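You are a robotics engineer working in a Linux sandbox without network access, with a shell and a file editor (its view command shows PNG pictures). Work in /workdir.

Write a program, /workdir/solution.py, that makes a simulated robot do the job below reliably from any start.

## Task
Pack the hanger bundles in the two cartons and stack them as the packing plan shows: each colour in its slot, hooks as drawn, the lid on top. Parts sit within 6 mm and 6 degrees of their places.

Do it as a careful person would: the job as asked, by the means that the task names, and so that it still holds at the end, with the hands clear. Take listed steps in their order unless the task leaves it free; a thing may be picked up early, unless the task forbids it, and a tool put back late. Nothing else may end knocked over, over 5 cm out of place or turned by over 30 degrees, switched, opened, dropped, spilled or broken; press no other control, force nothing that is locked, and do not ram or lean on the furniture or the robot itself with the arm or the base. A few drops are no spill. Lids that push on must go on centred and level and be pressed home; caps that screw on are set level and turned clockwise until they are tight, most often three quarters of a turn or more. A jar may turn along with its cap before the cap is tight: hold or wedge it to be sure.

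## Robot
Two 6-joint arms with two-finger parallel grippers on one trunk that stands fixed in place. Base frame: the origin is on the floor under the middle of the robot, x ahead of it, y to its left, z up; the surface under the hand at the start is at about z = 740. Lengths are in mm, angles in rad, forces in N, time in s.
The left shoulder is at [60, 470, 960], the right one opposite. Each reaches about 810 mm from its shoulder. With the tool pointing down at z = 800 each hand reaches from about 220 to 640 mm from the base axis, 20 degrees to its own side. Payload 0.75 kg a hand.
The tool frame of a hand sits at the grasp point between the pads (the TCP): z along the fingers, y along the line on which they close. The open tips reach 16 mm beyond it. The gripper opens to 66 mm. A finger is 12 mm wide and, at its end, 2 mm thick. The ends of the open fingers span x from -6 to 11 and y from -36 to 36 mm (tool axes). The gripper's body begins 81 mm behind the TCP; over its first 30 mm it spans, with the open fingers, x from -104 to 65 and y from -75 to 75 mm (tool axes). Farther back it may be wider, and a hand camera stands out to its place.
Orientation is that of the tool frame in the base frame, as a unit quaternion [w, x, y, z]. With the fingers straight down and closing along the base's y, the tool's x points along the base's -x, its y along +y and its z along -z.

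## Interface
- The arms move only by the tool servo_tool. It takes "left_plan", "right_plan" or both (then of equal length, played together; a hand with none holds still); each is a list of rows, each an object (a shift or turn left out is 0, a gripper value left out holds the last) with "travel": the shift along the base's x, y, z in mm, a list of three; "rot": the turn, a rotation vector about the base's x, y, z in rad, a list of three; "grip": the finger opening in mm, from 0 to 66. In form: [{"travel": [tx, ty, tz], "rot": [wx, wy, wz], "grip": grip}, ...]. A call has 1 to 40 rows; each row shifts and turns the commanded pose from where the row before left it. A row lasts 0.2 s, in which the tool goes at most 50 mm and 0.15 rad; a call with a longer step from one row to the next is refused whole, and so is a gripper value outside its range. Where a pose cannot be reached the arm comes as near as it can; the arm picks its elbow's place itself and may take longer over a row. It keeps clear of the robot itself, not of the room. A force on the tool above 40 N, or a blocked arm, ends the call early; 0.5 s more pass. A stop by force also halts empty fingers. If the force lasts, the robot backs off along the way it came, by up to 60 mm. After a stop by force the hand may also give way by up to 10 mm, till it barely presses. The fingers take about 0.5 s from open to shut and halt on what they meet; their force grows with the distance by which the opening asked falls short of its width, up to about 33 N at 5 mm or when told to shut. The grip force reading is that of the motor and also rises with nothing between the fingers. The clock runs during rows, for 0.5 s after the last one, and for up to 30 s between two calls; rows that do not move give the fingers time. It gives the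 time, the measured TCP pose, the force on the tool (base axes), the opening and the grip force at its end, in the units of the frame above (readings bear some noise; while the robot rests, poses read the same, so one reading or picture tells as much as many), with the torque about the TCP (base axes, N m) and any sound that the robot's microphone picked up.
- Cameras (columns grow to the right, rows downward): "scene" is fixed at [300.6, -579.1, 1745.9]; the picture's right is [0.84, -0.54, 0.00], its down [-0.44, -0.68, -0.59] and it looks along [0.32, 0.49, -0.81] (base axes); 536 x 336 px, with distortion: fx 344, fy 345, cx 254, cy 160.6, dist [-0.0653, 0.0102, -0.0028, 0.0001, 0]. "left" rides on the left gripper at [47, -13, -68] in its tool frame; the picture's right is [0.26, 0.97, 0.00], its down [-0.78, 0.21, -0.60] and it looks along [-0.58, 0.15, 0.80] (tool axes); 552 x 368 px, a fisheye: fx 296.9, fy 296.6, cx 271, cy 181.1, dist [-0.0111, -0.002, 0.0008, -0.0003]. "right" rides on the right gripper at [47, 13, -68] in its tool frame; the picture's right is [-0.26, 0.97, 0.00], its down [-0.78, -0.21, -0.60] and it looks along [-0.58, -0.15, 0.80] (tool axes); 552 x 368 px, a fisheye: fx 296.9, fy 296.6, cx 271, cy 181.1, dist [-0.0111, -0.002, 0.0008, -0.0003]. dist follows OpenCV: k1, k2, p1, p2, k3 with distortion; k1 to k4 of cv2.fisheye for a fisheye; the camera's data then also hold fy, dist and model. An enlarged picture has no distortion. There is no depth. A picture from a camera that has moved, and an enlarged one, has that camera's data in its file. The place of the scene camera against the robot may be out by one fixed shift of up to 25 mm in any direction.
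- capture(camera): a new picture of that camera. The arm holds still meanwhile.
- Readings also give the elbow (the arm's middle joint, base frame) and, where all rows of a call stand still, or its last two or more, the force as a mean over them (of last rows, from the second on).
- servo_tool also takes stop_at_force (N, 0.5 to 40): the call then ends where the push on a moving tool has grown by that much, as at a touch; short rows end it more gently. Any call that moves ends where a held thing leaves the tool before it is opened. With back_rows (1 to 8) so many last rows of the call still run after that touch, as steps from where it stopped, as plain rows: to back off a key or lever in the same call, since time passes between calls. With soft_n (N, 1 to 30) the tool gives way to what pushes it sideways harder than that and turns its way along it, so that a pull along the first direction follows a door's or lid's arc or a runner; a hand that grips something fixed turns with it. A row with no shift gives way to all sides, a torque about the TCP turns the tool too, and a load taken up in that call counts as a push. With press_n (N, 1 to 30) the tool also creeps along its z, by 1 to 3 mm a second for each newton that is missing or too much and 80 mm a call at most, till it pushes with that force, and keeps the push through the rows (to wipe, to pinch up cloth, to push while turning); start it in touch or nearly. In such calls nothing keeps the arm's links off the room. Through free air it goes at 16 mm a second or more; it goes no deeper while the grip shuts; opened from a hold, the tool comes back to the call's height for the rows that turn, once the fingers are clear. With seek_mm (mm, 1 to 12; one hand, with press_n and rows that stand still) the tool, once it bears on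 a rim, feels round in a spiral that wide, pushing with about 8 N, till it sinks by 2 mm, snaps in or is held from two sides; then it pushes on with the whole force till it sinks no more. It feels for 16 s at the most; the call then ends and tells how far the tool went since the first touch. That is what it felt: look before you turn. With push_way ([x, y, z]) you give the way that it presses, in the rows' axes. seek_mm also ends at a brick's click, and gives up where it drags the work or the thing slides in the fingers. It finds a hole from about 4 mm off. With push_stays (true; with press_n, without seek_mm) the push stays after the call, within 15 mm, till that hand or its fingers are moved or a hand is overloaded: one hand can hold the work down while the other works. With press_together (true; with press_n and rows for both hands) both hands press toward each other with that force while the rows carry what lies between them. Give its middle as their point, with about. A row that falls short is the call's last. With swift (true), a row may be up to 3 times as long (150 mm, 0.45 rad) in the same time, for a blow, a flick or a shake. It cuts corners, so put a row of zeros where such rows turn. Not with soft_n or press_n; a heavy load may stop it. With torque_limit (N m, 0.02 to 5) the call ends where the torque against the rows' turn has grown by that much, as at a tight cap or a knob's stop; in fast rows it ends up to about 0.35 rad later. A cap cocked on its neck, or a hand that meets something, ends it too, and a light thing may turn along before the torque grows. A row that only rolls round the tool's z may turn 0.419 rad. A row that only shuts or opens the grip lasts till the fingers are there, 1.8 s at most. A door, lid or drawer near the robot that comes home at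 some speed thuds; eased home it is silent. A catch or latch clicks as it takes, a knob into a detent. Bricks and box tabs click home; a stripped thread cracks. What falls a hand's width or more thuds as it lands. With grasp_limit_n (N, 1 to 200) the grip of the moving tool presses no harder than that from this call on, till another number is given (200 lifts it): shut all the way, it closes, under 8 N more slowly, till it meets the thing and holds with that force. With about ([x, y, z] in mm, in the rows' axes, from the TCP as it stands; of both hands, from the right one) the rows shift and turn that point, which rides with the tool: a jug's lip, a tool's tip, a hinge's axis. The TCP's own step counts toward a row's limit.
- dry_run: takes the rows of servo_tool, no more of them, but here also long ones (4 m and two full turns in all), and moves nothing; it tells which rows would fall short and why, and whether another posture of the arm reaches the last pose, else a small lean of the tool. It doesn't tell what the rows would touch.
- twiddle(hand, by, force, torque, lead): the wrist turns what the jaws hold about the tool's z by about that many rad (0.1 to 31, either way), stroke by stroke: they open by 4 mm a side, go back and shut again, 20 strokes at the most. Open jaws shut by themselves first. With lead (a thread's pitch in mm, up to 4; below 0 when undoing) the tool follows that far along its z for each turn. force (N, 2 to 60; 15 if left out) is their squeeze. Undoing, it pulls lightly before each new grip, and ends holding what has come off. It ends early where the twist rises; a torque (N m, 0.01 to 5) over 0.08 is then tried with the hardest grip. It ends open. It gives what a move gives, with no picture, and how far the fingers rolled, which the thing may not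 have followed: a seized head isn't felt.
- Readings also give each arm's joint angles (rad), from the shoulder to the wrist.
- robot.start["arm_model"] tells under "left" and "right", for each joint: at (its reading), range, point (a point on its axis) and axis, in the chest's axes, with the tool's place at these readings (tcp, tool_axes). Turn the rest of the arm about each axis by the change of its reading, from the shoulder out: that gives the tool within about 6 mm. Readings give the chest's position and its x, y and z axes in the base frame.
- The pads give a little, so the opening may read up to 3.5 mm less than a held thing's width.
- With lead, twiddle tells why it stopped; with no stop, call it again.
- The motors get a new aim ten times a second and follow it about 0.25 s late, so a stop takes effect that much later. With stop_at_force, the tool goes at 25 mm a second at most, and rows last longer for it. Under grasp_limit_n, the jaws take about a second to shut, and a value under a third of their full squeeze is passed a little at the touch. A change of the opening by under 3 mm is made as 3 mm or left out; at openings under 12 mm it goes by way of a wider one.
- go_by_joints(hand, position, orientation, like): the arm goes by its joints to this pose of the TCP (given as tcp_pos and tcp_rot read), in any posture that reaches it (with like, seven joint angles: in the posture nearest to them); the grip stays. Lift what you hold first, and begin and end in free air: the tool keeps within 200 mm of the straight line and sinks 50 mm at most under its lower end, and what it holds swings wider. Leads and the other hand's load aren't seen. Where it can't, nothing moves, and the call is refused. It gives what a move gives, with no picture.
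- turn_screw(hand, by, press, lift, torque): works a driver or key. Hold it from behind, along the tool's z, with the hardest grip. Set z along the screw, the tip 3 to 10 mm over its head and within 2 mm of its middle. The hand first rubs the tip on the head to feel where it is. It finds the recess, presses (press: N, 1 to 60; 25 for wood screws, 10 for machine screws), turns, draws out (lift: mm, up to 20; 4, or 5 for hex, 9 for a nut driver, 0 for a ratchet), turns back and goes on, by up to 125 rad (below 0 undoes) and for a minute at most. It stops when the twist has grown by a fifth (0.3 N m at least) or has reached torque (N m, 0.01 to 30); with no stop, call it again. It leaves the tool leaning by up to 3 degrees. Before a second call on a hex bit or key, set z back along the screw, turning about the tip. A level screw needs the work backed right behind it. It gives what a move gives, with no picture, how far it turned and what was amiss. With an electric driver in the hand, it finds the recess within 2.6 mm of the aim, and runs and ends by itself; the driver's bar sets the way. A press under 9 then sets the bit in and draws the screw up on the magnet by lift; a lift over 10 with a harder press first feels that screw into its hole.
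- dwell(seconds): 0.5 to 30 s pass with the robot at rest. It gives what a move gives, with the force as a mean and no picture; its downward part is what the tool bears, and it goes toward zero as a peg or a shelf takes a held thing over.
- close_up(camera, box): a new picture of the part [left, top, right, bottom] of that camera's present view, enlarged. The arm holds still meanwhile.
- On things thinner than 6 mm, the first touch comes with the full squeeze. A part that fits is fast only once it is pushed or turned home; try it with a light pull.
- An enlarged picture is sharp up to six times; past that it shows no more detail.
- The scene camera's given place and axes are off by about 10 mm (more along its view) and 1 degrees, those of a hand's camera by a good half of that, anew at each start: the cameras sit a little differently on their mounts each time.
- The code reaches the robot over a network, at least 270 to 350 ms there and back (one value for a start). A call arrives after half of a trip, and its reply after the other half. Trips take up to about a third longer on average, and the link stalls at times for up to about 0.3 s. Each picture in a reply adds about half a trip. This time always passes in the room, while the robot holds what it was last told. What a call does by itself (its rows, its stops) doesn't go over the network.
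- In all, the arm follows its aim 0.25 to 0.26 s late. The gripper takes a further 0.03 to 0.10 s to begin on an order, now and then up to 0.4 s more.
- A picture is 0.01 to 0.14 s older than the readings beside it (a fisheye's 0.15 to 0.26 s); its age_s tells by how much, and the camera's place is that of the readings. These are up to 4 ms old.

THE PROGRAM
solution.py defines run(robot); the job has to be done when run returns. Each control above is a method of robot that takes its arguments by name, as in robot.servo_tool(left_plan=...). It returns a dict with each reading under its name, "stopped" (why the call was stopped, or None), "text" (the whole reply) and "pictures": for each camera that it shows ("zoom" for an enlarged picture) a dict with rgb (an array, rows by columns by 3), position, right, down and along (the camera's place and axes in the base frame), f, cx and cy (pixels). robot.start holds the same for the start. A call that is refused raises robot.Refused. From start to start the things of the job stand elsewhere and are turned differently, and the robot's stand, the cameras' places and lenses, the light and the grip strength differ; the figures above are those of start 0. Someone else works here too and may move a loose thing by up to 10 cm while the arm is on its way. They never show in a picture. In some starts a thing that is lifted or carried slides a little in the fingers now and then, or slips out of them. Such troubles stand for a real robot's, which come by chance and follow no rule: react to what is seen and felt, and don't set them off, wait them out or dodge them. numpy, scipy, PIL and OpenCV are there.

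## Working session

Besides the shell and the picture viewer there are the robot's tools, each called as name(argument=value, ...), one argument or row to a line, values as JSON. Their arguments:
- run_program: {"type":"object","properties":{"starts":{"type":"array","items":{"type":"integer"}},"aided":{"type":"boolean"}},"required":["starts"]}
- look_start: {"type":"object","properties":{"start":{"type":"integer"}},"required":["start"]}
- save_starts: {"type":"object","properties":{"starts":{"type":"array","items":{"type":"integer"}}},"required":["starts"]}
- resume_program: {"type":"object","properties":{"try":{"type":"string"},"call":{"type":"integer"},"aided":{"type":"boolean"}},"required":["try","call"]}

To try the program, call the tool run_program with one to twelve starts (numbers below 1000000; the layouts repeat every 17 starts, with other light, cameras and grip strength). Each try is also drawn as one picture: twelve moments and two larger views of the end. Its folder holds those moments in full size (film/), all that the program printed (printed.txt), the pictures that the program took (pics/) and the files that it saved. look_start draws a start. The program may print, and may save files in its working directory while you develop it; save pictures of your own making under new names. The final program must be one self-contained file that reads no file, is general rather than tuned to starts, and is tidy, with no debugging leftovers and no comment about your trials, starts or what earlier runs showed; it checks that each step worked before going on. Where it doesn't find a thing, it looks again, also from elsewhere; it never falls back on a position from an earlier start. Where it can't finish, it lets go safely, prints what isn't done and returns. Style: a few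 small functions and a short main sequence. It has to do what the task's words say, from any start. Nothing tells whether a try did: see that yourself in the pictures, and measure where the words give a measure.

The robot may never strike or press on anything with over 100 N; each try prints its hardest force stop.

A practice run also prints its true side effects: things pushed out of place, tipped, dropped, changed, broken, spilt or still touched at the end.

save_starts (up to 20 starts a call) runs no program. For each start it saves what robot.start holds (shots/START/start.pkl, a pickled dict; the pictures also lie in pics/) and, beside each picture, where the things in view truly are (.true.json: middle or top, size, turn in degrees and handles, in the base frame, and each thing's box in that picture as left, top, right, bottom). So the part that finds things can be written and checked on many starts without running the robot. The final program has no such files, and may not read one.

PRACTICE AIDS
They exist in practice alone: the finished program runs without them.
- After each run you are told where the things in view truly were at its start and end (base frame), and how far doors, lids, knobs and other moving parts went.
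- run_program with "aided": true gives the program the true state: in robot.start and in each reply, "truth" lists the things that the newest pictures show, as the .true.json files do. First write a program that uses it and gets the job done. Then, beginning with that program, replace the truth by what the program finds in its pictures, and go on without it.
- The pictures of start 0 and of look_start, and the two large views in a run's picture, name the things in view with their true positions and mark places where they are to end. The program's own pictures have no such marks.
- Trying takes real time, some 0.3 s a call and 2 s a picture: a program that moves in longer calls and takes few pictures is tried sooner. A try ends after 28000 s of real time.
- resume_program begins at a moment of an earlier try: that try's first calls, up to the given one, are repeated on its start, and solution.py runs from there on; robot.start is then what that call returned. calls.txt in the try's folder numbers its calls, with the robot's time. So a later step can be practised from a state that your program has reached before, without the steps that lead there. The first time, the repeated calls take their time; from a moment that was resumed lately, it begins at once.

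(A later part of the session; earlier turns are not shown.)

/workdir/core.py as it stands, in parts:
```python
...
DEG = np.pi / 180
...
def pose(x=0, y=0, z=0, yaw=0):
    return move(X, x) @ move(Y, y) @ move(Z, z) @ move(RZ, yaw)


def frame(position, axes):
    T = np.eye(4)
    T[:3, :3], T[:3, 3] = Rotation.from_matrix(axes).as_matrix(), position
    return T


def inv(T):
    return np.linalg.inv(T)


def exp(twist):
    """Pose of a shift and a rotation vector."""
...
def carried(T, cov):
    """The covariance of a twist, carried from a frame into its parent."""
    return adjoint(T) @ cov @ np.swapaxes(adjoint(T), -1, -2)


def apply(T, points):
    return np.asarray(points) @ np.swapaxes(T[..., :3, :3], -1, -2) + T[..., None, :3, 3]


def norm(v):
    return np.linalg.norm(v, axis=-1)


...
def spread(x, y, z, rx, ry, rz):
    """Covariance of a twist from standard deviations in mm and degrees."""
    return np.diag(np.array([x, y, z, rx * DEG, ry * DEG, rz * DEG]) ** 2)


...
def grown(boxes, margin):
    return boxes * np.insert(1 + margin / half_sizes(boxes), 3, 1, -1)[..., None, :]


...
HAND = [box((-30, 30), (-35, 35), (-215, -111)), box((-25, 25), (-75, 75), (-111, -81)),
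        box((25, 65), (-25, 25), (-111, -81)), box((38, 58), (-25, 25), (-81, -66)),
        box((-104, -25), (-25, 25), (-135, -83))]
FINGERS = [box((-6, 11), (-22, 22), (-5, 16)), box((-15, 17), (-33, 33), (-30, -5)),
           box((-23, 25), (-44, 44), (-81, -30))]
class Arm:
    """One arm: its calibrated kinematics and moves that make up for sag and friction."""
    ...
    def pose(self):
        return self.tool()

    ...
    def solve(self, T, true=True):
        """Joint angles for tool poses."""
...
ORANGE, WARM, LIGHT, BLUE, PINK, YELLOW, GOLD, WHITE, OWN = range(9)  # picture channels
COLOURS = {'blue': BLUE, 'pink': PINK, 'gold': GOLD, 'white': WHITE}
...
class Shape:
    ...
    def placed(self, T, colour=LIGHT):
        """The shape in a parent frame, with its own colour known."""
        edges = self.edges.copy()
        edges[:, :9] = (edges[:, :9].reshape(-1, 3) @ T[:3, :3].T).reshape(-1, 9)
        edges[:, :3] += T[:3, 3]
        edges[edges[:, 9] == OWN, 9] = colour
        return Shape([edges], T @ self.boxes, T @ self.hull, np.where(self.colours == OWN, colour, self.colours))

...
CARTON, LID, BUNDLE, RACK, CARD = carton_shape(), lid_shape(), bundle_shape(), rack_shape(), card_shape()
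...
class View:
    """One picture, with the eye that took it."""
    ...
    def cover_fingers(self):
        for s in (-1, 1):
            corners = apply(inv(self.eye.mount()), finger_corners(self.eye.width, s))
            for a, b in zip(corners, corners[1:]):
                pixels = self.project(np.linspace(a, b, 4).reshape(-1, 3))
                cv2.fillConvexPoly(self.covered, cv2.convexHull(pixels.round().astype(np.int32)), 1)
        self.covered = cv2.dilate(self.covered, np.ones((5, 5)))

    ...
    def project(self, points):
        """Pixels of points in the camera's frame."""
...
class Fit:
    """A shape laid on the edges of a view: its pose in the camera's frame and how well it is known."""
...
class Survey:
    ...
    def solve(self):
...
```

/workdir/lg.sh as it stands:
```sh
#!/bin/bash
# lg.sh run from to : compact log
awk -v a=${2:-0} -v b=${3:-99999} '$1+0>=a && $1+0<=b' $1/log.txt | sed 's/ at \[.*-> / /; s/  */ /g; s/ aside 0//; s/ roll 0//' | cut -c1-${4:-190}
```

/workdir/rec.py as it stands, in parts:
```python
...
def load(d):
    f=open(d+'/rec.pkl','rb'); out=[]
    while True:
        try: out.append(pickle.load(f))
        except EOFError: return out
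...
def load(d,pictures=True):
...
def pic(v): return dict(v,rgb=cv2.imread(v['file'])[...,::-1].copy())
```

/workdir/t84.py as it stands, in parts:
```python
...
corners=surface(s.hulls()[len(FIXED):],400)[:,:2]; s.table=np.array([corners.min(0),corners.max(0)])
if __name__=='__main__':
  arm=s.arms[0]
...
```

```bash
cd /workdir && ./lg.sh runs/025_start66 285 345 200 | cut -c1-200; cat show.py
```

```text
285 563 in 90/97 71/90p2 85/94 93/93
286 563 bottom |r +low 0.72/31 v[1.4]
286 563 lower moved [0.5 0.2 0.3 -0.0 -0.0 -0.1] err [0.3 -0.4 -0.1] yaw -0.2 tilt 0/0.0 low 740/740
291 570 after 2 calls err [-0.4 -2.6 0.4] yaw 0.8 tilt 0/0.0 low 753/753
291 570 upper carton: right tilt 32 GOAL [310. -0. 883. 91.]
293 577 before |r +upp 0.70/74 v[1.2]
293 577 upper moved [-0.1 0.2 0.5 0.0 0.0 -0.1] err [-0.0 0.9 0.1] yaw 0.1 tilt 0/0.0 low 740/740
296 580 near |r -upp 0.57/46 v[2.1] |s +upp 0.94/248 v[0.8]
296 580 upper moved [0.6 -0.6 0.0 -0.0 -0.0 0.1] err [-0.8 1.7 0.0] yaw 0.0 tilt 0/0.0 low 740/740
301 585 held |r +upp 0.80/32 v[3.7] |s +upp 0.84/216 v[0.9]
301 585 upper moved [-0.4 -1.2 -0.6 -0.4 0.2 -0.2] err [-0.3 1.3 1.1] yaw -0.3 tilt 1/1.2 low 767/766
302 594 !!! ASIDE the right arm was stopped: stopped in row 33 (right hand): the force on the tool passed its limit at 41 N (the readings are from after the stop); the commanded pose is now the measur
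302 594 !!! RECOVER the right arm was stopped: stopped in row 33 (right hand): the force on the tool passed its limit at 41 N (the readings are from after the stop); the commanded pose is now the meas
304 598 !!! lose upper carton
306 602 |s -low 0.13/52!
306 602 try upper carton [678.6 16.9 740. 38.6] +upp 0.95/339
307 602 upper carton: right tilt 45 GOAL [310. -0. 883. 91.]
309 610 before |r +upp 0.76/186 v[0.8]
309 610 upper moved [0.1 -0.6 -0.2 0.1 0.0 0.0] err [-0.2 2.0 0.3] yaw -0.3 tilt 0/0.1 low 740/740
312 612 near |r -upp 0.48/119 v[3.6] |s +upp 0.87/212 v[1.2]
312 612 upper moved [-1.8 1.3 0.3 -0.0 0.0 0.0] err [1.6 0.6 0.0] yaw -0.4 tilt 0/0.0 low 740/740
317 618 held |r +upp 0.65/38 v[3.4] |s +upp 0.82/197 v[1.2]
317 618 upper moved [1.5 2.7 0.4 1.0 -0.2 -0.2] err [1.0 1.2 -0.0] yaw 0.3 tilt 1/1.6 low 761/760
329 646 over |r -upp 0.57/30 v[12.0 2.1] |s -low 0.13/14! +upp 0.98/245 v[1.9 3.6] |l -low 0.10/19!! +upp 0.85/249 v[1.2 6.2] |l -low 0.43/97!! +upp 0.65/126 v[0.9 10.8] |l +low 0.83/110 +upp 0.87/261
329 646 upper moved [0.7 2.9 -0.1 -0.0 -0.2 0.2] err [-1.7 0.9 0.0] yaw -0.4 tilt 0/0.1 low 905/906
329 646 lower moved [14.0 32.7 0.1 -0.1 0.1 2.4] err [-0.5 0.6 -0.3] yaw 0.4 tilt 0/0.1 low 740/740
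335 654 down19 from [0.6 0.3 0.6] to [1.7 0.0 1.5 0.1 -0.3 0.1] w 4.3 f [0.6, 0.3, 3.1] err [-2.0 1.4 -0.7] yaw 0.3 tilt 0/0.3 low 884/884
342 669 after |r +upp 0.80/182 v[1.4 2.1] |s +upp 0.91/221 v[1.1 2.1] |l +low 0.81/92 +upp 0.79/190 v[0.8 1.1]
342 669 upper moved [1.1 0.7 -0.8 0.6 -0.1 -0.1] err [-1.5 1.5 0.5] yaw -0.5 tilt 0/0.5 low 884/883
342 669 lower moved [-0.4 -0.2 -0.2 0.1 -0.1 0.0] err [-0.0 1.1 -0.0] yaw -0.6 tilt 0/0.0 low 740/740
342 669 white bundle: left tilt 28 GOAL [349. 18. 935. 93.] aside 49
"""show.py run n1 n2 ... : montage of the pictures taken at these call numbers (as in log.txt)"""
import sys,rec; from montage import montage
d=sys.argv[1]; ns=[int(a) for a in sys.argv[2:] if a[0]!='-']; L=rec.load(d); F=[]
if '-r' in sys.argv: ns=range(ns[0],ns[1]+1)
for n,name,kw,r in L:
    if n in ns and name in('capture','close_up'): F.append((n,list(r['pictures'].values())[0]['file']))
montage([f for n,f in F],min(3,len(F)),'v/a.png',1 if len(F)<7 else .85,[n for n,f in F]); print([n for n,f in F])
```

```bash
cd /workdir && export OMP_NUM_THREADS=1 && cat > t88.py <<'E'
from core import *
import rec,sys,pickle
np.set_printoptions(precision=1,suppress=True,linewidth=190)
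d=sys.argv[1]; n=int(sys.argv[2]); R=rec.load(d)
def xyz(T): return np.r_[T[:3,3],Rotation.from_matrix(T[:3,:3]).as_euler('ZYX',degrees=True)]
v=[x for x in R if x[1]=='note' and x[2][0]=='view' and x[0]<n][-1][2]
for name,T in v[8]:
    if 'bundle' not in name: print(name,xyz(T))
prev=[x for x in R if x[1]=='servo_tool' and x[0]<n][-1][3]; c=[x for x in R if x[1]=='servo_tool' and x[0]==n][0]
side=list(c[2])[0].split('_')[0]
def tool(r): return frame(r[side+'_tcp_pos'],Rotation.from_quat(np.roll(r[side+'_tcp_rot'],-1)).as_matrix())
class Rb: start=pickle.load(open('shots/9/start.pkl','rb'))
arm=Arm(Rb,side); T=tool(prev); hold=inv(T)@dict(v[8])['upper carton']
print('before',xyz(T),prev[side+'_force'],prev[side+'_width'])
for i,row in enumerate(c[2][side+'_plan']):
    M=exp([0,0,0,*row.get('rot',[0,0,0])]); p=T[:3,3]+row.get('travel',[0,0,0]); T=M@T; T[:3,3]=p
    if i%int(sys.argv[3])==0: print(i+1,T[:3,3],'q',arm.solve(T,False)/DEG,'carton',xyz(T@hold))
r=c[3]; print('after',xyz(tool(r)),arm.solve(tool(r),False)/DEG,r[side+'_force'],r[side+'_width']); print(r['text'][:400])
E
python3 t88.py runs/025_start57 384 2; python3 t88.py runs/025_start66 302 2; ls runs/025_start66/film | head -20
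```

```text
upper carton [ 749.5 -236.9  763.3  -58.9   -1.8    0.2]
lower carton [405.7 108.5 740.  -96.    0.   -0. ]
lid [695.8 437.3 739.5  89.5   0.    0.1]
packing plan [849.3 428.4 742.  -94.9  -0.1   0. ]
rack [ 433.1 -196.   740.4   84.    -0.    -0. ]
rack [447.4 413.3 739.8  83.3   0.    0. ]
before [ 794.8 -370.   917.3 -144.9   56.1 -174.2] [3.3, -0.4, -7.0] 4.4
1 [ 791.2 -363.7  914.4] q [  2.8  59.7  36.5  36.1  37.  -48.9] carton [ 743.3 -231.   760.8  -58.9   -1.4   -0.7]
3 [ 782.9 -349.   943.3] q [  4.8  55.1  39.5  29.9  36.7 -40.1] carton [ 738.1 -213.3  791.5  -61.5   -0.5   -1.5]
5 [ 772.3 -334.9  976.4] q [  7.1  50.1  42.6  22.9  36.3 -30. ] carton [ 734.2 -195.   826.5  -64.8    0.3   -1.7]
7 [ 759.8 -322.7 1011.6] q [  9.4  44.9  45.8  15.3  35.8 -19.2] carton [ 731.8 -177.9  864.1  -68.7    1.2   -1.1]
9 [ 745.1 -312.4 1049.2] q [11.8 39.7 49.   7.1 35.3 -7.6] carton [ 730.9 -162.1  905.4  -73.     2.3    0.4]
11 [ 729.7 -287.3 1053.3] q [14.9 37.8 50.7  2.3 36.7 -0.6] carton [ 713.6 -135.3  911.5  -74.     3.3   -1.1]
13 [ 705.5 -247.9 1047.3] q [19.6 36.4 52.6 -3.2 39.4  7.7] carton [682.  -95.4 907.  -74.5   4.4  -4.3]
15 [ 675.8 -208.9 1042.4] q [24.8 34.8 54.9 -9.3 42.3 16.9] carton [647.7 -56.5 902.9 -75.8   4.9  -7.3]
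17 [ 639.9 -170.9 1039.5] q [ 30.8  32.8  57.7 -16.2  45.5  27.3] carton [610.9 -18.8 899.8 -77.9   5.   -9.8]
19 [ 596.9 -134.6 1039.9] q [ 37.6  30.4  61.  -24.   49.2  39.4] carton [572.4  17.3 899.1 -80.8   4.6 -11.1]
21 [ 545.5 -100.9 1045.7] q [ 45.6  27.5  65.1 -33.2  53.6  53.6] carton [532.9  51.5 903.9 -84.5   4.2 -10.3]
23 [ 484.3  -71.2 1060.1] q [ 55.   23.9  70.  -44.1  58.9  70.4] carton [493.5  83.8 921.  -88.8   5.   -6.5]
25 [ 430.7  -50.2 1069.4] q [ 63.2  21.5  74.2 -52.2  63.5  84. ] carton [458.2 109.2 937.8 -91.4   7.3  -2.3]
27 [ 399.7  -30.9 1034.8] q [ 67.5  24.2  76.  -53.4  65.3  89.4] carton [424.9 125.4 899.1 -91.8   6.   -3.4]
29 [ 358.4  -14.9 1004.2] q [ 72.9  26.2  78.6 -54.9  67.5  96.3] carton [383.5 139.5 866.3 -92.    5.2  -3.7]
after [ 784.5 -351.5  904.5 -150.3   51.5 -177.6] [  4.7  59.3  37.   28.5  37.7 -39.2] [-3.8, -0.6, -2.4] 4.4
clock: 758.7
left_tcp_pos: [283.6, 537.5, 1101.5]
left_tcp_rot: [0.013, -0.022, 0.999, -0.028]
left_force: [0.3, 0.0, -0.9]
left_torque: [0.03, 0.02, -0.03]
left_width: 66.0
left_grasp_force: 0.0
left_joint angles: [-0.346, -0.41, 0.0, 1.841, 0.061, 1.705, -0.293]
left_elbow: [-0.9, 448.2, 1259.1]
right_tcp_pos: [784.5, -351.5, 904.5]
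right_tcp_rot: [0.425, -0.222, 0.873, 0.093]
right_force: [-3.8
lower carton [309.6  -0.4 740.1  90.5  -0.   -0. ]
upper carton [ 628.2 -372.1  769.   -91.4    0.4   -1.2]
lid [598.9 309.8 739.5  88.9   0.    0. ]
packing plan [757.7 324.8 741.6 -84.7  -0.1   0. ]
rack [351.8 302.8 739.8 100.6  -0.   -0. ]
rack [ 341.8 -333.6  740.2   90.7    0.    -0. ]
before [ 540.7 -383.1  915.2   93.6   35.4 -179.4] [-0.9, -0.2, -7.5] 4.3
1 [ 547.6 -381.1  918.9] q [ 23.1  37.3  68.3 -33.3  87.  112.3] carton [ 634.3 -364.7  772.8  -88.4    0.7   -1.2]
3 [ 572.  -371.   943.9] q [ 23.3  35.9  65.4 -34.3  83.3  98.8] carton [ 651.  -332.9  797.4  -74.8    1.6   -1.5]
5 [ 595.5 -360.8  974.2] q [ 23.6  34.4  62.6 -35.5  79.   84.9] carton [ 663.7 -307.   827.2  -60.6    0.5   -1.7]
7 [ 614.1 -352.3 1004.3] q [ 23.7  32.8  60.6 -36.7  75.   72.8] carton [ 672.4 -291.4  855.8  -48.1   -2.1   -2.4]
9 [ 619.7 -337.7 1020.2] q [ 24.6  31.8  59.8 -36.2  72.6  65.1] carton [ 669.  -273.   870.1  -39.8   -3.2   -3.4]
11 [ 609.5 -299.7 1024.7] q [ 27.3  30.3  60.5 -32.2  70.8  55.6] carton [ 637.6 -227.7  872.4  -28.6   -0.8   -5.2]
13 [ 596.9 -262.3 1030.4] q [ 29.9  28.8  61.1 -28.2  68.9  46.1] carton [ 604.7 -187.4  877.1  -17.3    1.1   -6.3]
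15 [ 582.  -225.8 1037.3] q [ 32.5  27.3  61.8 -24.   66.9  36.6] carton [ 571.2 -152.   883.7   -5.9    2.4   -6.8]
17 [ 564.6 -190.5 1045.4] q [ 35.1  25.8  62.5 -19.8  65.   27. ] carton [ 538.  -121.1  891.7    5.4    3.    -7.1]
19 [ 545.  -156.5 1054.6] q [ 37.6  24.3  63.1 -15.5  63.1  17.4] carton [505.7 -94.2 900.6  16.8   2.9  -7.3]
21 [ 523.2 -124.  1065. ] q [ 40.1  22.9  63.8 -11.   61.2   7.6] carton [474.8 -70.4 910.3  28.    2.1  -7.6]
23 [ 499.4  -93.3 1076.5] q [42.5 21.5 64.3 -6.3 59.4 -2.3] carton [445.6 -49.  920.6  39.2   0.6  -8.3]
25 [ 473.6  -64.6 1089. ] q [ 44.9  20.1  64.9  -1.5  57.6 -12.3] carton [418.2 -29.3 931.4  50.2  -1.3  -9.5]
27 [ 456.8  -40.1 1056.3] q [ 46.4  23.4  64.7   3.3  58.1 -21.7] carton [391.9 -22.7 899.3  59.6   2.1  -9.6]
29 [ 432.1  -18.3 1041.9] q [ 47.9  24.8  64.8   9.2  58.8 -33.2] carton [363.9 -17.  885.4  70.8   3.3  -9.6]
31 [ 406.2    1.9 1029. ] q [ 49.3  26.2  64.8  15.1  59.7 -44.6] carton [338.4 -10.7 872.8  82.2   3.6  -9.3]
33 [ 390.2   13.3 1022.1] q [ 50.2  27.1  64.8  18.6  60.4 -51.5] carton [324.1  -6.3 865.9  89.    3.2  -9.2]
after [ 459.8  -38.3 1110.1  -87.    34.2 -164.3] [ 42.4  25.5  52.2  15.3  68.3 -47. ] [3.4, 1.1, 0.6] 7.9
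clock: 594.2
left_tcp_pos: [268.3, 532.5, 1099.2]
left_tcp_rot: [-0.003, 0.035, 0.999, -0.016]
left_force: [0.7, 0.6, 0.8]
left_torque: [0.01, 0.02, 0.0]
left_width: 65.9
left_grasp_force: 0.0
left_joint angles: [-0.318, -0.447, 0.0, 1.874, 0.03, 1.731, -0.384]
left_elbow: [-12.0, 446.1, 1256.0]
right_tcp_pos: [459.8, -38.3, 1110.1]
right_tcp_rot: [0.295, -0.659, 0.681, 0.121]
right_force: [3.4, 1
00_0s.png
01_51s.png
02_91s.png
03_142s.png
04_201s.png
05_287s.png
06_401s.png
07_553s.png
08_763s.png
09_895s.png
10_1050s.png
11_1157s.png
```

```bash
cd /workdir && ./lg.sh runs/025_start65 360 425 330; ./lg.sh runs/025_start61 400 420 330
```

```text
368 713 !! SLID 86/82p2 !34/51p4(w12.8) err [-4.7 0.3 3.6] yaw -0.2 tilt 2/0.4 low 1052/1053
377 734 over |l +upp 1.00/126 v[12.8 0.9] |r +upp 0.91/221 +gol 0.47/107 v[3.2 0.6] |r +upp 0.91/253 -gol 0.14/30! v[3.1 0.5] |r +upp 0.91/220 -gol 0.12/24!! v[3.1 0.5] |s +upp 0.95/180 +gol 0.39/80 v[1.2 0.4]
377 734 gold moved [-16.5 4.0 0.2 0.9 5.9 0.4] err [6.0 -0.6 4.4] yaw -0.6 tilt 2/6.2 low 1053/1046
377 734 upper moved [-0.6 -0.5 -0.4 -0.0 0.0 0.1] err [-0.5 -0.4 0.6] yaw -0.1 tilt 0/0.0 low 884/883
377 734 over w 12.8 err [6.0 -0.6 4.4] yaw -0.6 tilt 2/6.2 low 1053/1046
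379 737 !! STANDS50 from [0.3 1.0 1.4] to [-0.1 -12.0 56.5 0.6 -1.2 -0.1] w 12.8 f [8.2, -5.2, 6.5] err [7.0 -1.6 5.5] yaw -1.0 tilt 6/1.3 low 1006/1013
379 737 !! NOT IN
389 759 over |l +upp 0.99/115 v[12.9 0.9] |r +upp 0.91/254 +gol 0.43/99 v[4.3 0.6] |r +upp 0.81/170 -gol 0.27/59 v[4.3 0.5] |r +upp 0.87/200 +gol 0.39/94 v[1.0 0.5]
389 759 gold moved [7.2 -1.2 1.6 -0.7 -6.0 -1.9] err [7.8 -1.4 3.0] yaw 0.4 tilt 5/5.7 low 1041/1041
389 759 upper moved [0.4 0.1 0.2 -0.0 -0.1 -0.0] err [0.2 0.5 0.3] yaw -0.0 tilt 0/0.1 low 884/883
389 759 over w 12.8 err [7.8 -1.4 3.0] yaw 0.4 tilt 5/5.7 low 1041/1041
391 763 !! STANDS50 from [0.3 1.2 1.4] to [-2.1 -10.8 60.2 0.9 -1.0 0.2] w 12.8 f [7.2, -4.4, 7.9] err [7.6 -1.7 2.5] yaw -0.2 tilt 1/1.4 low 1020/1017
391 763 !! NOT IN 72/79p-2
404 790 over |l +upp 1.00/112 v[13.1 0.9] |r +upp 0.88/219 +gol 0.60/117 v[3.3 0.6] |r +upp 0.91/220 -gol 0.29/69 v[3.3 0.5] |r +upp 0.92/186 -gol 0.28/38 v[3.3 0.4] |s +upp 0.95/199 -gol 0.29/131 v[3.3 0.4] |r +upp 0.94/210 -gol 0.30/71 v[3.3 0.4]
404 790 gold moved [-0.5 -2.8 0.6 -1.3 0.5 -1.0] err [9.2 -1.1 2.0] yaw 1.0 tilt 3/2.3 low 1044/1044
404 790 upper moved [0.6 -0.2 0.1 0.0 0.0 0.2] err [-0.6 -0.2 0.2] yaw -0.2 tilt 0/0.0 low 884/884
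404 790 !!! ASIDE the gold bundle is not seen where it should be err [9.2 -1.1 2.0] yaw 1.0 tilt 3/2.3 low 1044/1044
409 796 over |l v[13.1] |s +gol 0.55/126 v[2.1]
409 796 gold moved [6.2 -0.3 -0.4 -0.3 -1.5 0.1] err [4.8 -1.5 2.3] yaw 0.9 tilt 1/1.8 low 889/885
409 796 over w 12.8 err [4.8 -1.5 2.3] yaw 0.9 tilt 1/1.8 low 889/885
414 812 wiggled() to [0.1 -0.2 -2.0 -0.2 0.0 0.4] f [-1.1, 0.4, -0.1] err [5.2 -0.6 1.8] yaw 0.2 tilt 2/0.2 low 781/784
416 815 down19 from [0.1 0.7 2.0] to [0.7 0.5 -0.2 -0.2 -0.2 -0.3] w 12.8 f [1.1, 1.5, 0.3] err [4.7 -0.2 2.1] yaw 0.9 tilt 2/0.3 low 746/747
417 815 in 71/79p-2 76/64 85/89 81/87
423 823 after 2 calls err [3.3 0.2 0.9] yaw 0.6 tilt 0/0.0 low 744/744
423 823 !!! RECOVER the gold bundle is not seen where it should be widths [0.0, 66.0]
424 825 gold bundle: left tilt 35 GOAL [369. 30. 935. -90.] aside -24
403 790 over |l +upp 1.00/114 v[0.9]
403 790 upper moved [0.5 0.6 0.6 -0.0 -0.0 -0.2] err [0.0 -0.4 -0.2] yaw -0.3 tilt 0/0.1 low 884/884
403 790 over w 13.3 err [-0.4 -0.4 0.2] yaw -0.6 tilt 1/0.4 low 1054/1055
407 796 !! SLID 73/87p-2 75/79p2 !47/71p6(w13.0) err [-2.3 0.3 3.6] yaw -0.0 tilt 0/0.6 low 963/960
407 796 !! NOT IN
418 827 over |l +upp 1.00/114 v[12.8 0.9] |r +upp 0.90/209 +gol 0.46/103 v[3.1 0.6] |r +upp 0.95/155 -gol 0.12/23! v[3.0 0.5] |r +upp 0.74/107 -gol 0.14/26!! v[3.0 0.5] |s +upp 0.98/185 -gol 0.18/40!!! v[3.0 0.4]
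418 827 gold moved [-13.4 1.5 2.0 0.5 6.1 -0.5] err [5.8 -0.3 2.2] yaw 0.3 tilt 1/6.3 low 1054/1047
418 827 upper moved [-0.4 -0.7 -0.4 -0.0 0.0 -0.2] err [0.5 0.2 0.2] yaw -0.1 tilt 0/0.1 low 884/884
418 827 !!! ASIDE the gold bundle is not seen where it should be err [5.8 -0.3 2.2] yaw 0.3 tilt 1/6.3 low 1054/1047
```

```bash
cd /workdir && export OMP_NUM_THREADS=1 && cat > t89.py <<'E'
from core import *
import rec,sys,pickle
d=sys.argv[1]; a,b=int(sys.argv[2]),int(sys.argv[3]); R=rec.load(d); ims=[]
class E:
    q=None
    def __init__(s,T): s.T=T
    def camera(s,q): return s.T,None
for i,(n,name,x,r) in enumerate(R):
    if name in('capture','close_up'): pic=list(r['pictures'].values())[0]
    if name=='note' and x[0]=='view' and a<=n<=b:
        v=View(rec.pic(pic),E(x[3])); im=cv2.resize(v.picture['rgb'][...,::-1],None,fx=2,fy=2,interpolation=cv2.INTER_CUBIC)
        T=x[8][x[7]][1]; px=v.project(apply(inv(x[3])@T,BUNDLE.edges[:,:3]))*2+.5
        c=px.mean(0).astype(int); raw=im.copy()
        for p in px: cv2.circle(im,tuple(p.round().astype(int)),1,(0,0,255),-1)
        g=cv2.resize(np.clip((v.channels[...,GOLD]+.2)*400,0,255).astype(np.uint8),None,fx=2,fy=2); g=np.dstack([g]*3)
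        cut=lambda I:cv2.getRectSubPix(I,(500,400),tuple(map(float,c)))
        ims.append(np.hstack([cut(raw),cut(im),cut(g)])); print(n,x[2])
cv2.imwrite('v/a.png',np.vstack(ims))
E
python3 t89.py runs/025_start65 370 376
```

```text
371 right
373 right
375 right
376 scene
```

View /workdir/v/a.png

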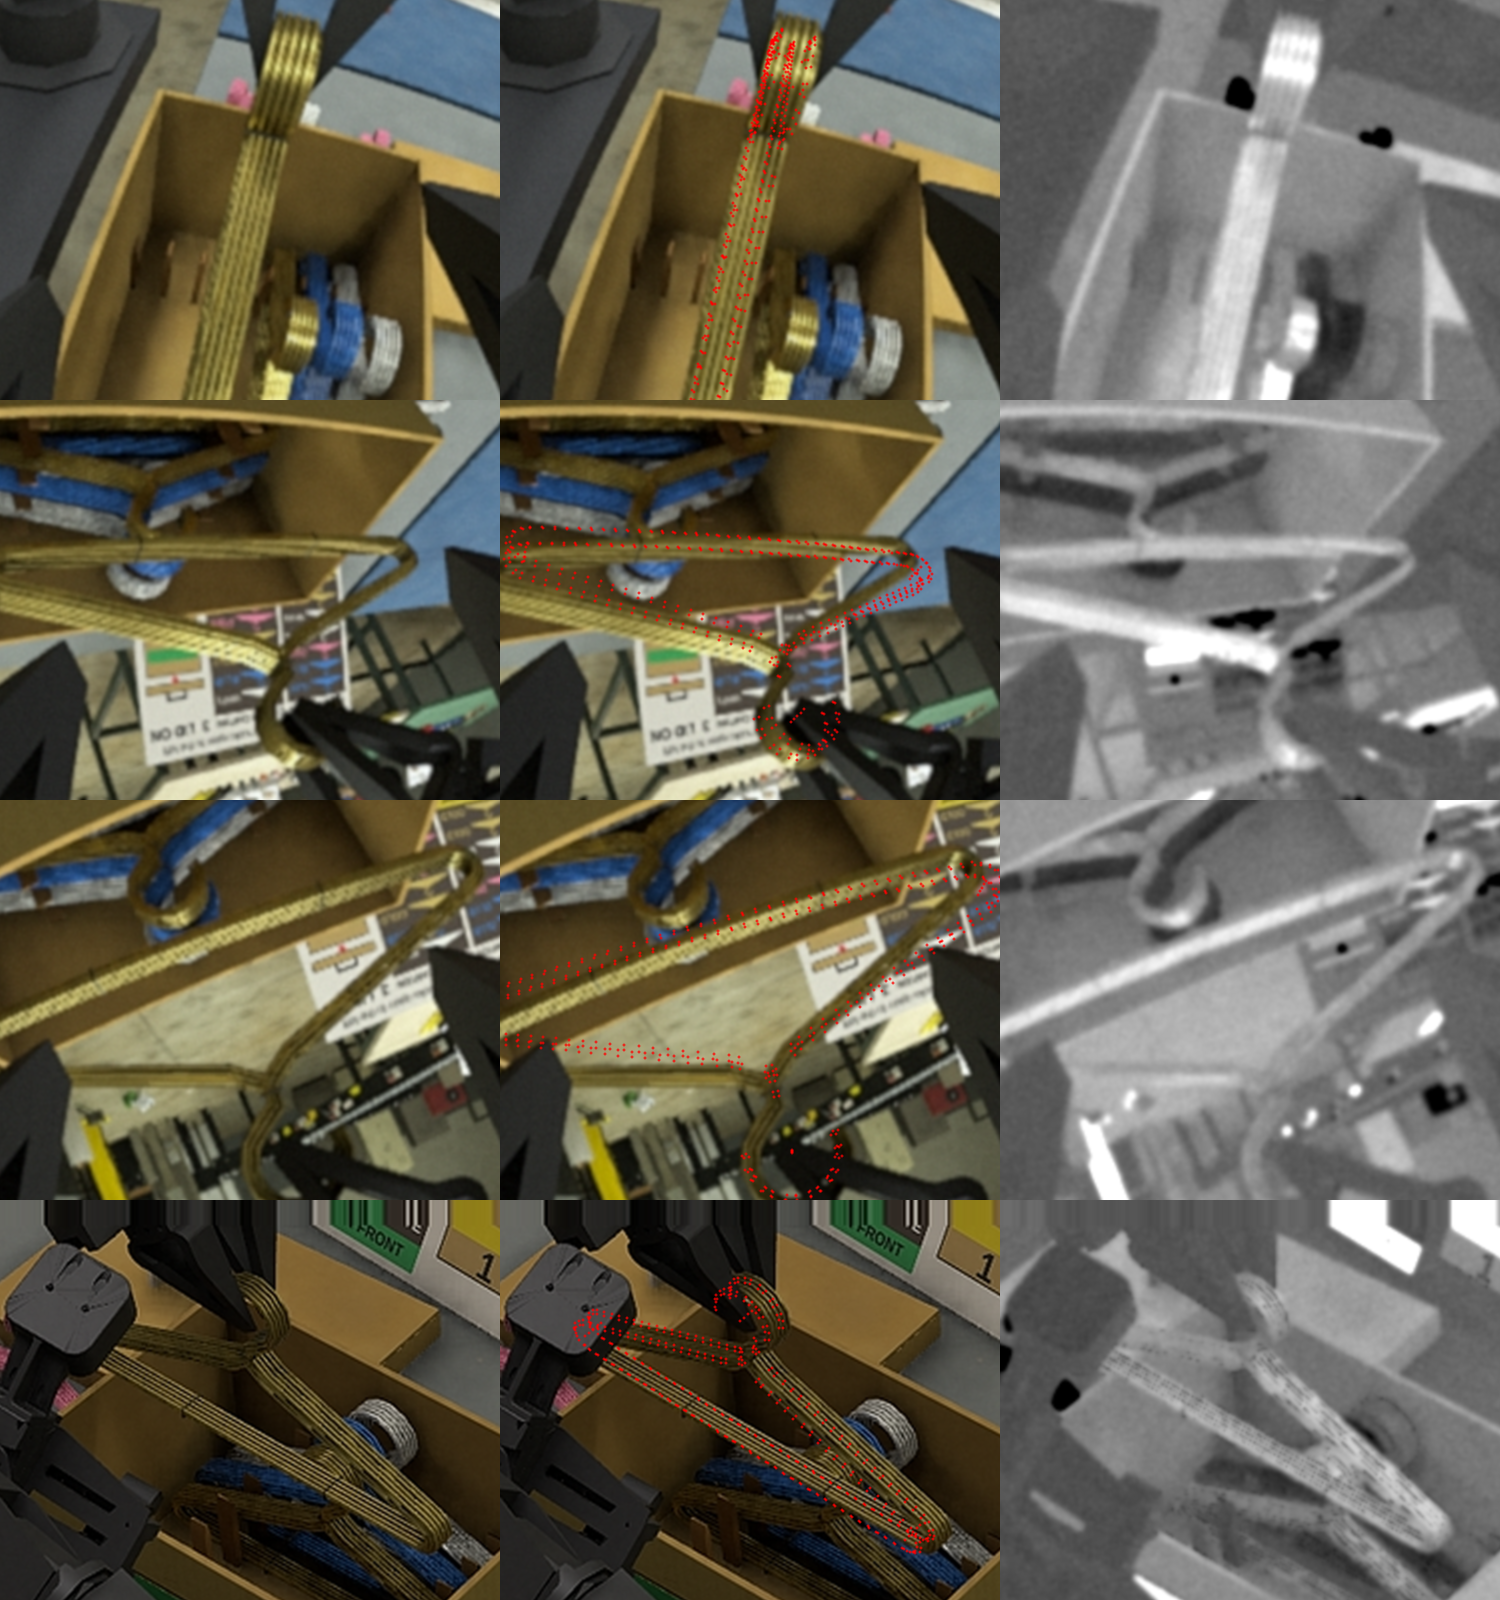

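```bash
cd /workdir && export OMP_NUM_THREADS=1 && cat > t90.py <<'E'
from core import *
import rec,sys,pickle,glob
from multiprocessing import Pool
np.set_printoptions(precision=1,suppress=True,linewidth=190)
class E:
    q=None
    def __init__(s,x): s.T=x[3]; s.m=x[5]; s.width=x[6]
    def camera(s,q): return s.T,None
    def mount(s): return s.m
def seqs(d):
    R=rec.load(d); out=[]; cur=None
    for n,name,x,r in R:
        if name in('capture','close_up'): pic=list(r['pictures'].values())[0]; truth=r.get('truth')
        if name=='note' and x[0]=='grip': cur=None; holder=x[2]
        if name=='note' and x[0]=='view' and x[1]=='over' and x[7] is not None and 'bundle' in x[8][x[7]][0]:
            if cur is None: cur=dict(d=d,first=x,views=[],holder=holder); out.append(cur)
            elif x[2]!=holder: cur['views'].append((n,pic,x,truth))
    return [c for c in out if c['views'] and c['first'][2]==c['holder'] and abs(c['views'][-1][2][8][c['first'][7]][1]-c['first'][8][c['first'][7]][1]).max()>1e-3]
SH={'lower':CARTON,'upper':CARTON,'lid':LID,'packing':CARD,'rack':RACK}
def one(c):
    f=c['first']; i=f[7]; name,T0=f[8][i]; col=name.split()[0]; res=[]
    cov=carried(inv(T0)@f[4],BUNDLE.give)+spread(.8,.8,.8,.15,.15,.15)
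    for n,pic,x,truth in c['views']:
        v=View(rec.pic(pic),E(x))
        if x[2]!='scene': v.cover_fingers()
        scr=np.vstack([T@SH.get(nm.split()[0],BUNDLE).boxes for k,(nm,T) in enumerate(x[8]) if k!=i]+[f[4]@(HAND+FINGERS)])
        fit=Fit(v,BUNDLE.placed(np.eye(4),COLOURS[col]),inv(x[3])@T0,cov,inv(x[3])@grown(scr,1.5))
        T=x[9]@x[3]@fit.pose; ce=apply(T,[(0,0,63.5)])[0]; L=[t for t in truth or [] if col in t['name']]
        if not L or not hasattr(fit,'weight'): continue
        t=min(L,key=lambda t:norm(t['centre']-ce)); e=T[:3,:3].T@(t['centre']-ce)
        if norm(e)>22: continue
        way=inv(T0)@x[3]; way=way[:3,3]-(0,0,50); way/=norm(way)
        C=inv(fit.weight*min(1,150/max(fit.count,1))+fit.prior); vg=np.linalg.eigvalsh(carried(pose(*BUNDLE.feet.T),C)[:,:3,:3]).max()**.5
        res.append([x[2]=='scene',list(COLOURS).index(col),*abs(way),fit.share,fit.count,*e,np.degrees(np.arccos(min(1,T[2,2])))-t['tilt'],vg,int(c['d'][5:8]),int(c['d'].split('start')[1]),n])
    return res
if __name__=='__main__':
    S=[c for d in sorted(glob.glob('runs/02[2-5]_*')) for c in seqs(d)]; print(len(S))
    with Pool(2) as p: A=np.array([r for rs in p.map(one,S,5) for r in rs],float)
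    np.save('/tmp/inhand.npy',A)
    for sc in(0,1):
      for lo,hi in((0,.15),(.15,.3),(.3,.45),(.45,.6),(.6,.75),(.75,1)):
        a=A[(A[:,0]==sc)&(A[:,3]>=lo)&(A[:,3]<hi)]; ok=(a[:,5]>=.35)&(a[:,6]>=25); b=a[ok]
        if len(b): print('scene' if sc else 'hand',f'|y| {lo}-{hi} n {len(a)} accepted {len(b)} share {b[:,5].mean():.2f} rms',np.sqrt((b[:,7:11]**2).mean(0)),'gross',((abs(b[:,7:10]).max(1)>3.5)|(abs(b[:,10])>2.5)).sum(),f'vague {np.median(b[:,11]):.1f}')
E
time python3 t90.py
```

```text
348
hand |y| 0-0.15 n 107 accepted 102 share 0.59 rms [3.4 1.  4.  2.1] gross 54 vague 3.6
hand |y| 0.15-0.3 n 46 accepted 45 share 0.60 rms [1.9 0.7 2.6 1.4] gross 14 vague 2.9
hand |y| 0.3-0.45 n 7 accepted 7 share 0.67 rms [2.4 0.7 3.1 1.1] gross 1 vague 2.0
hand |y| 0.45-0.6 n 108 accepted 106 share 0.63 rms [1.2 1.  1.4 0.7] gross 2 vague 1.7
hand |y| 0.6-0.75 n 236 accepted 226 share 0.63 rms [1.2 1.4 1.4 0.8] gross 15 vague 1.4
hand |y| 0.75-1 n 81 accepted 76 share 0.62 rms [2.  1.4 1.9 1.1] gross 6 vague 1.3
scene |y| 0-0.15 n 9 accepted 1 share 0.59 rms [0.1 1.2 0.5 0.8] gross 0 vague 2.9
scene |y| 0.15-0.3 n 25 accepted 18 share 0.60 rms [1.7 1.8 4.7 1.6] gross 5 vague 3.1
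scene |y| 0.3-0.45 n 48 accepted 43 share 0.66 rms [1.8 1.3 2.  0.8] gross 3 vague 2.6
scene |y| 0.45-0.6 n 3 accepted 3 share 0.57 rms [2.1 1.4 2.7 1.1] gross 1 vague 2.6
scene |y| 0.6-0.75 n 3 accepted 3 share 0.81 rms [2.5 0.7 1.5 0.5] gross 1 vague 1.8
scene |y| 0.75-1 n 6 accepted 6 share 0.81 rms [1.8 0.8 1.7 1.2] gross 0 vague 2.0
real	0m58.504s
user	1m38.876s
sys	0m7.799s
```

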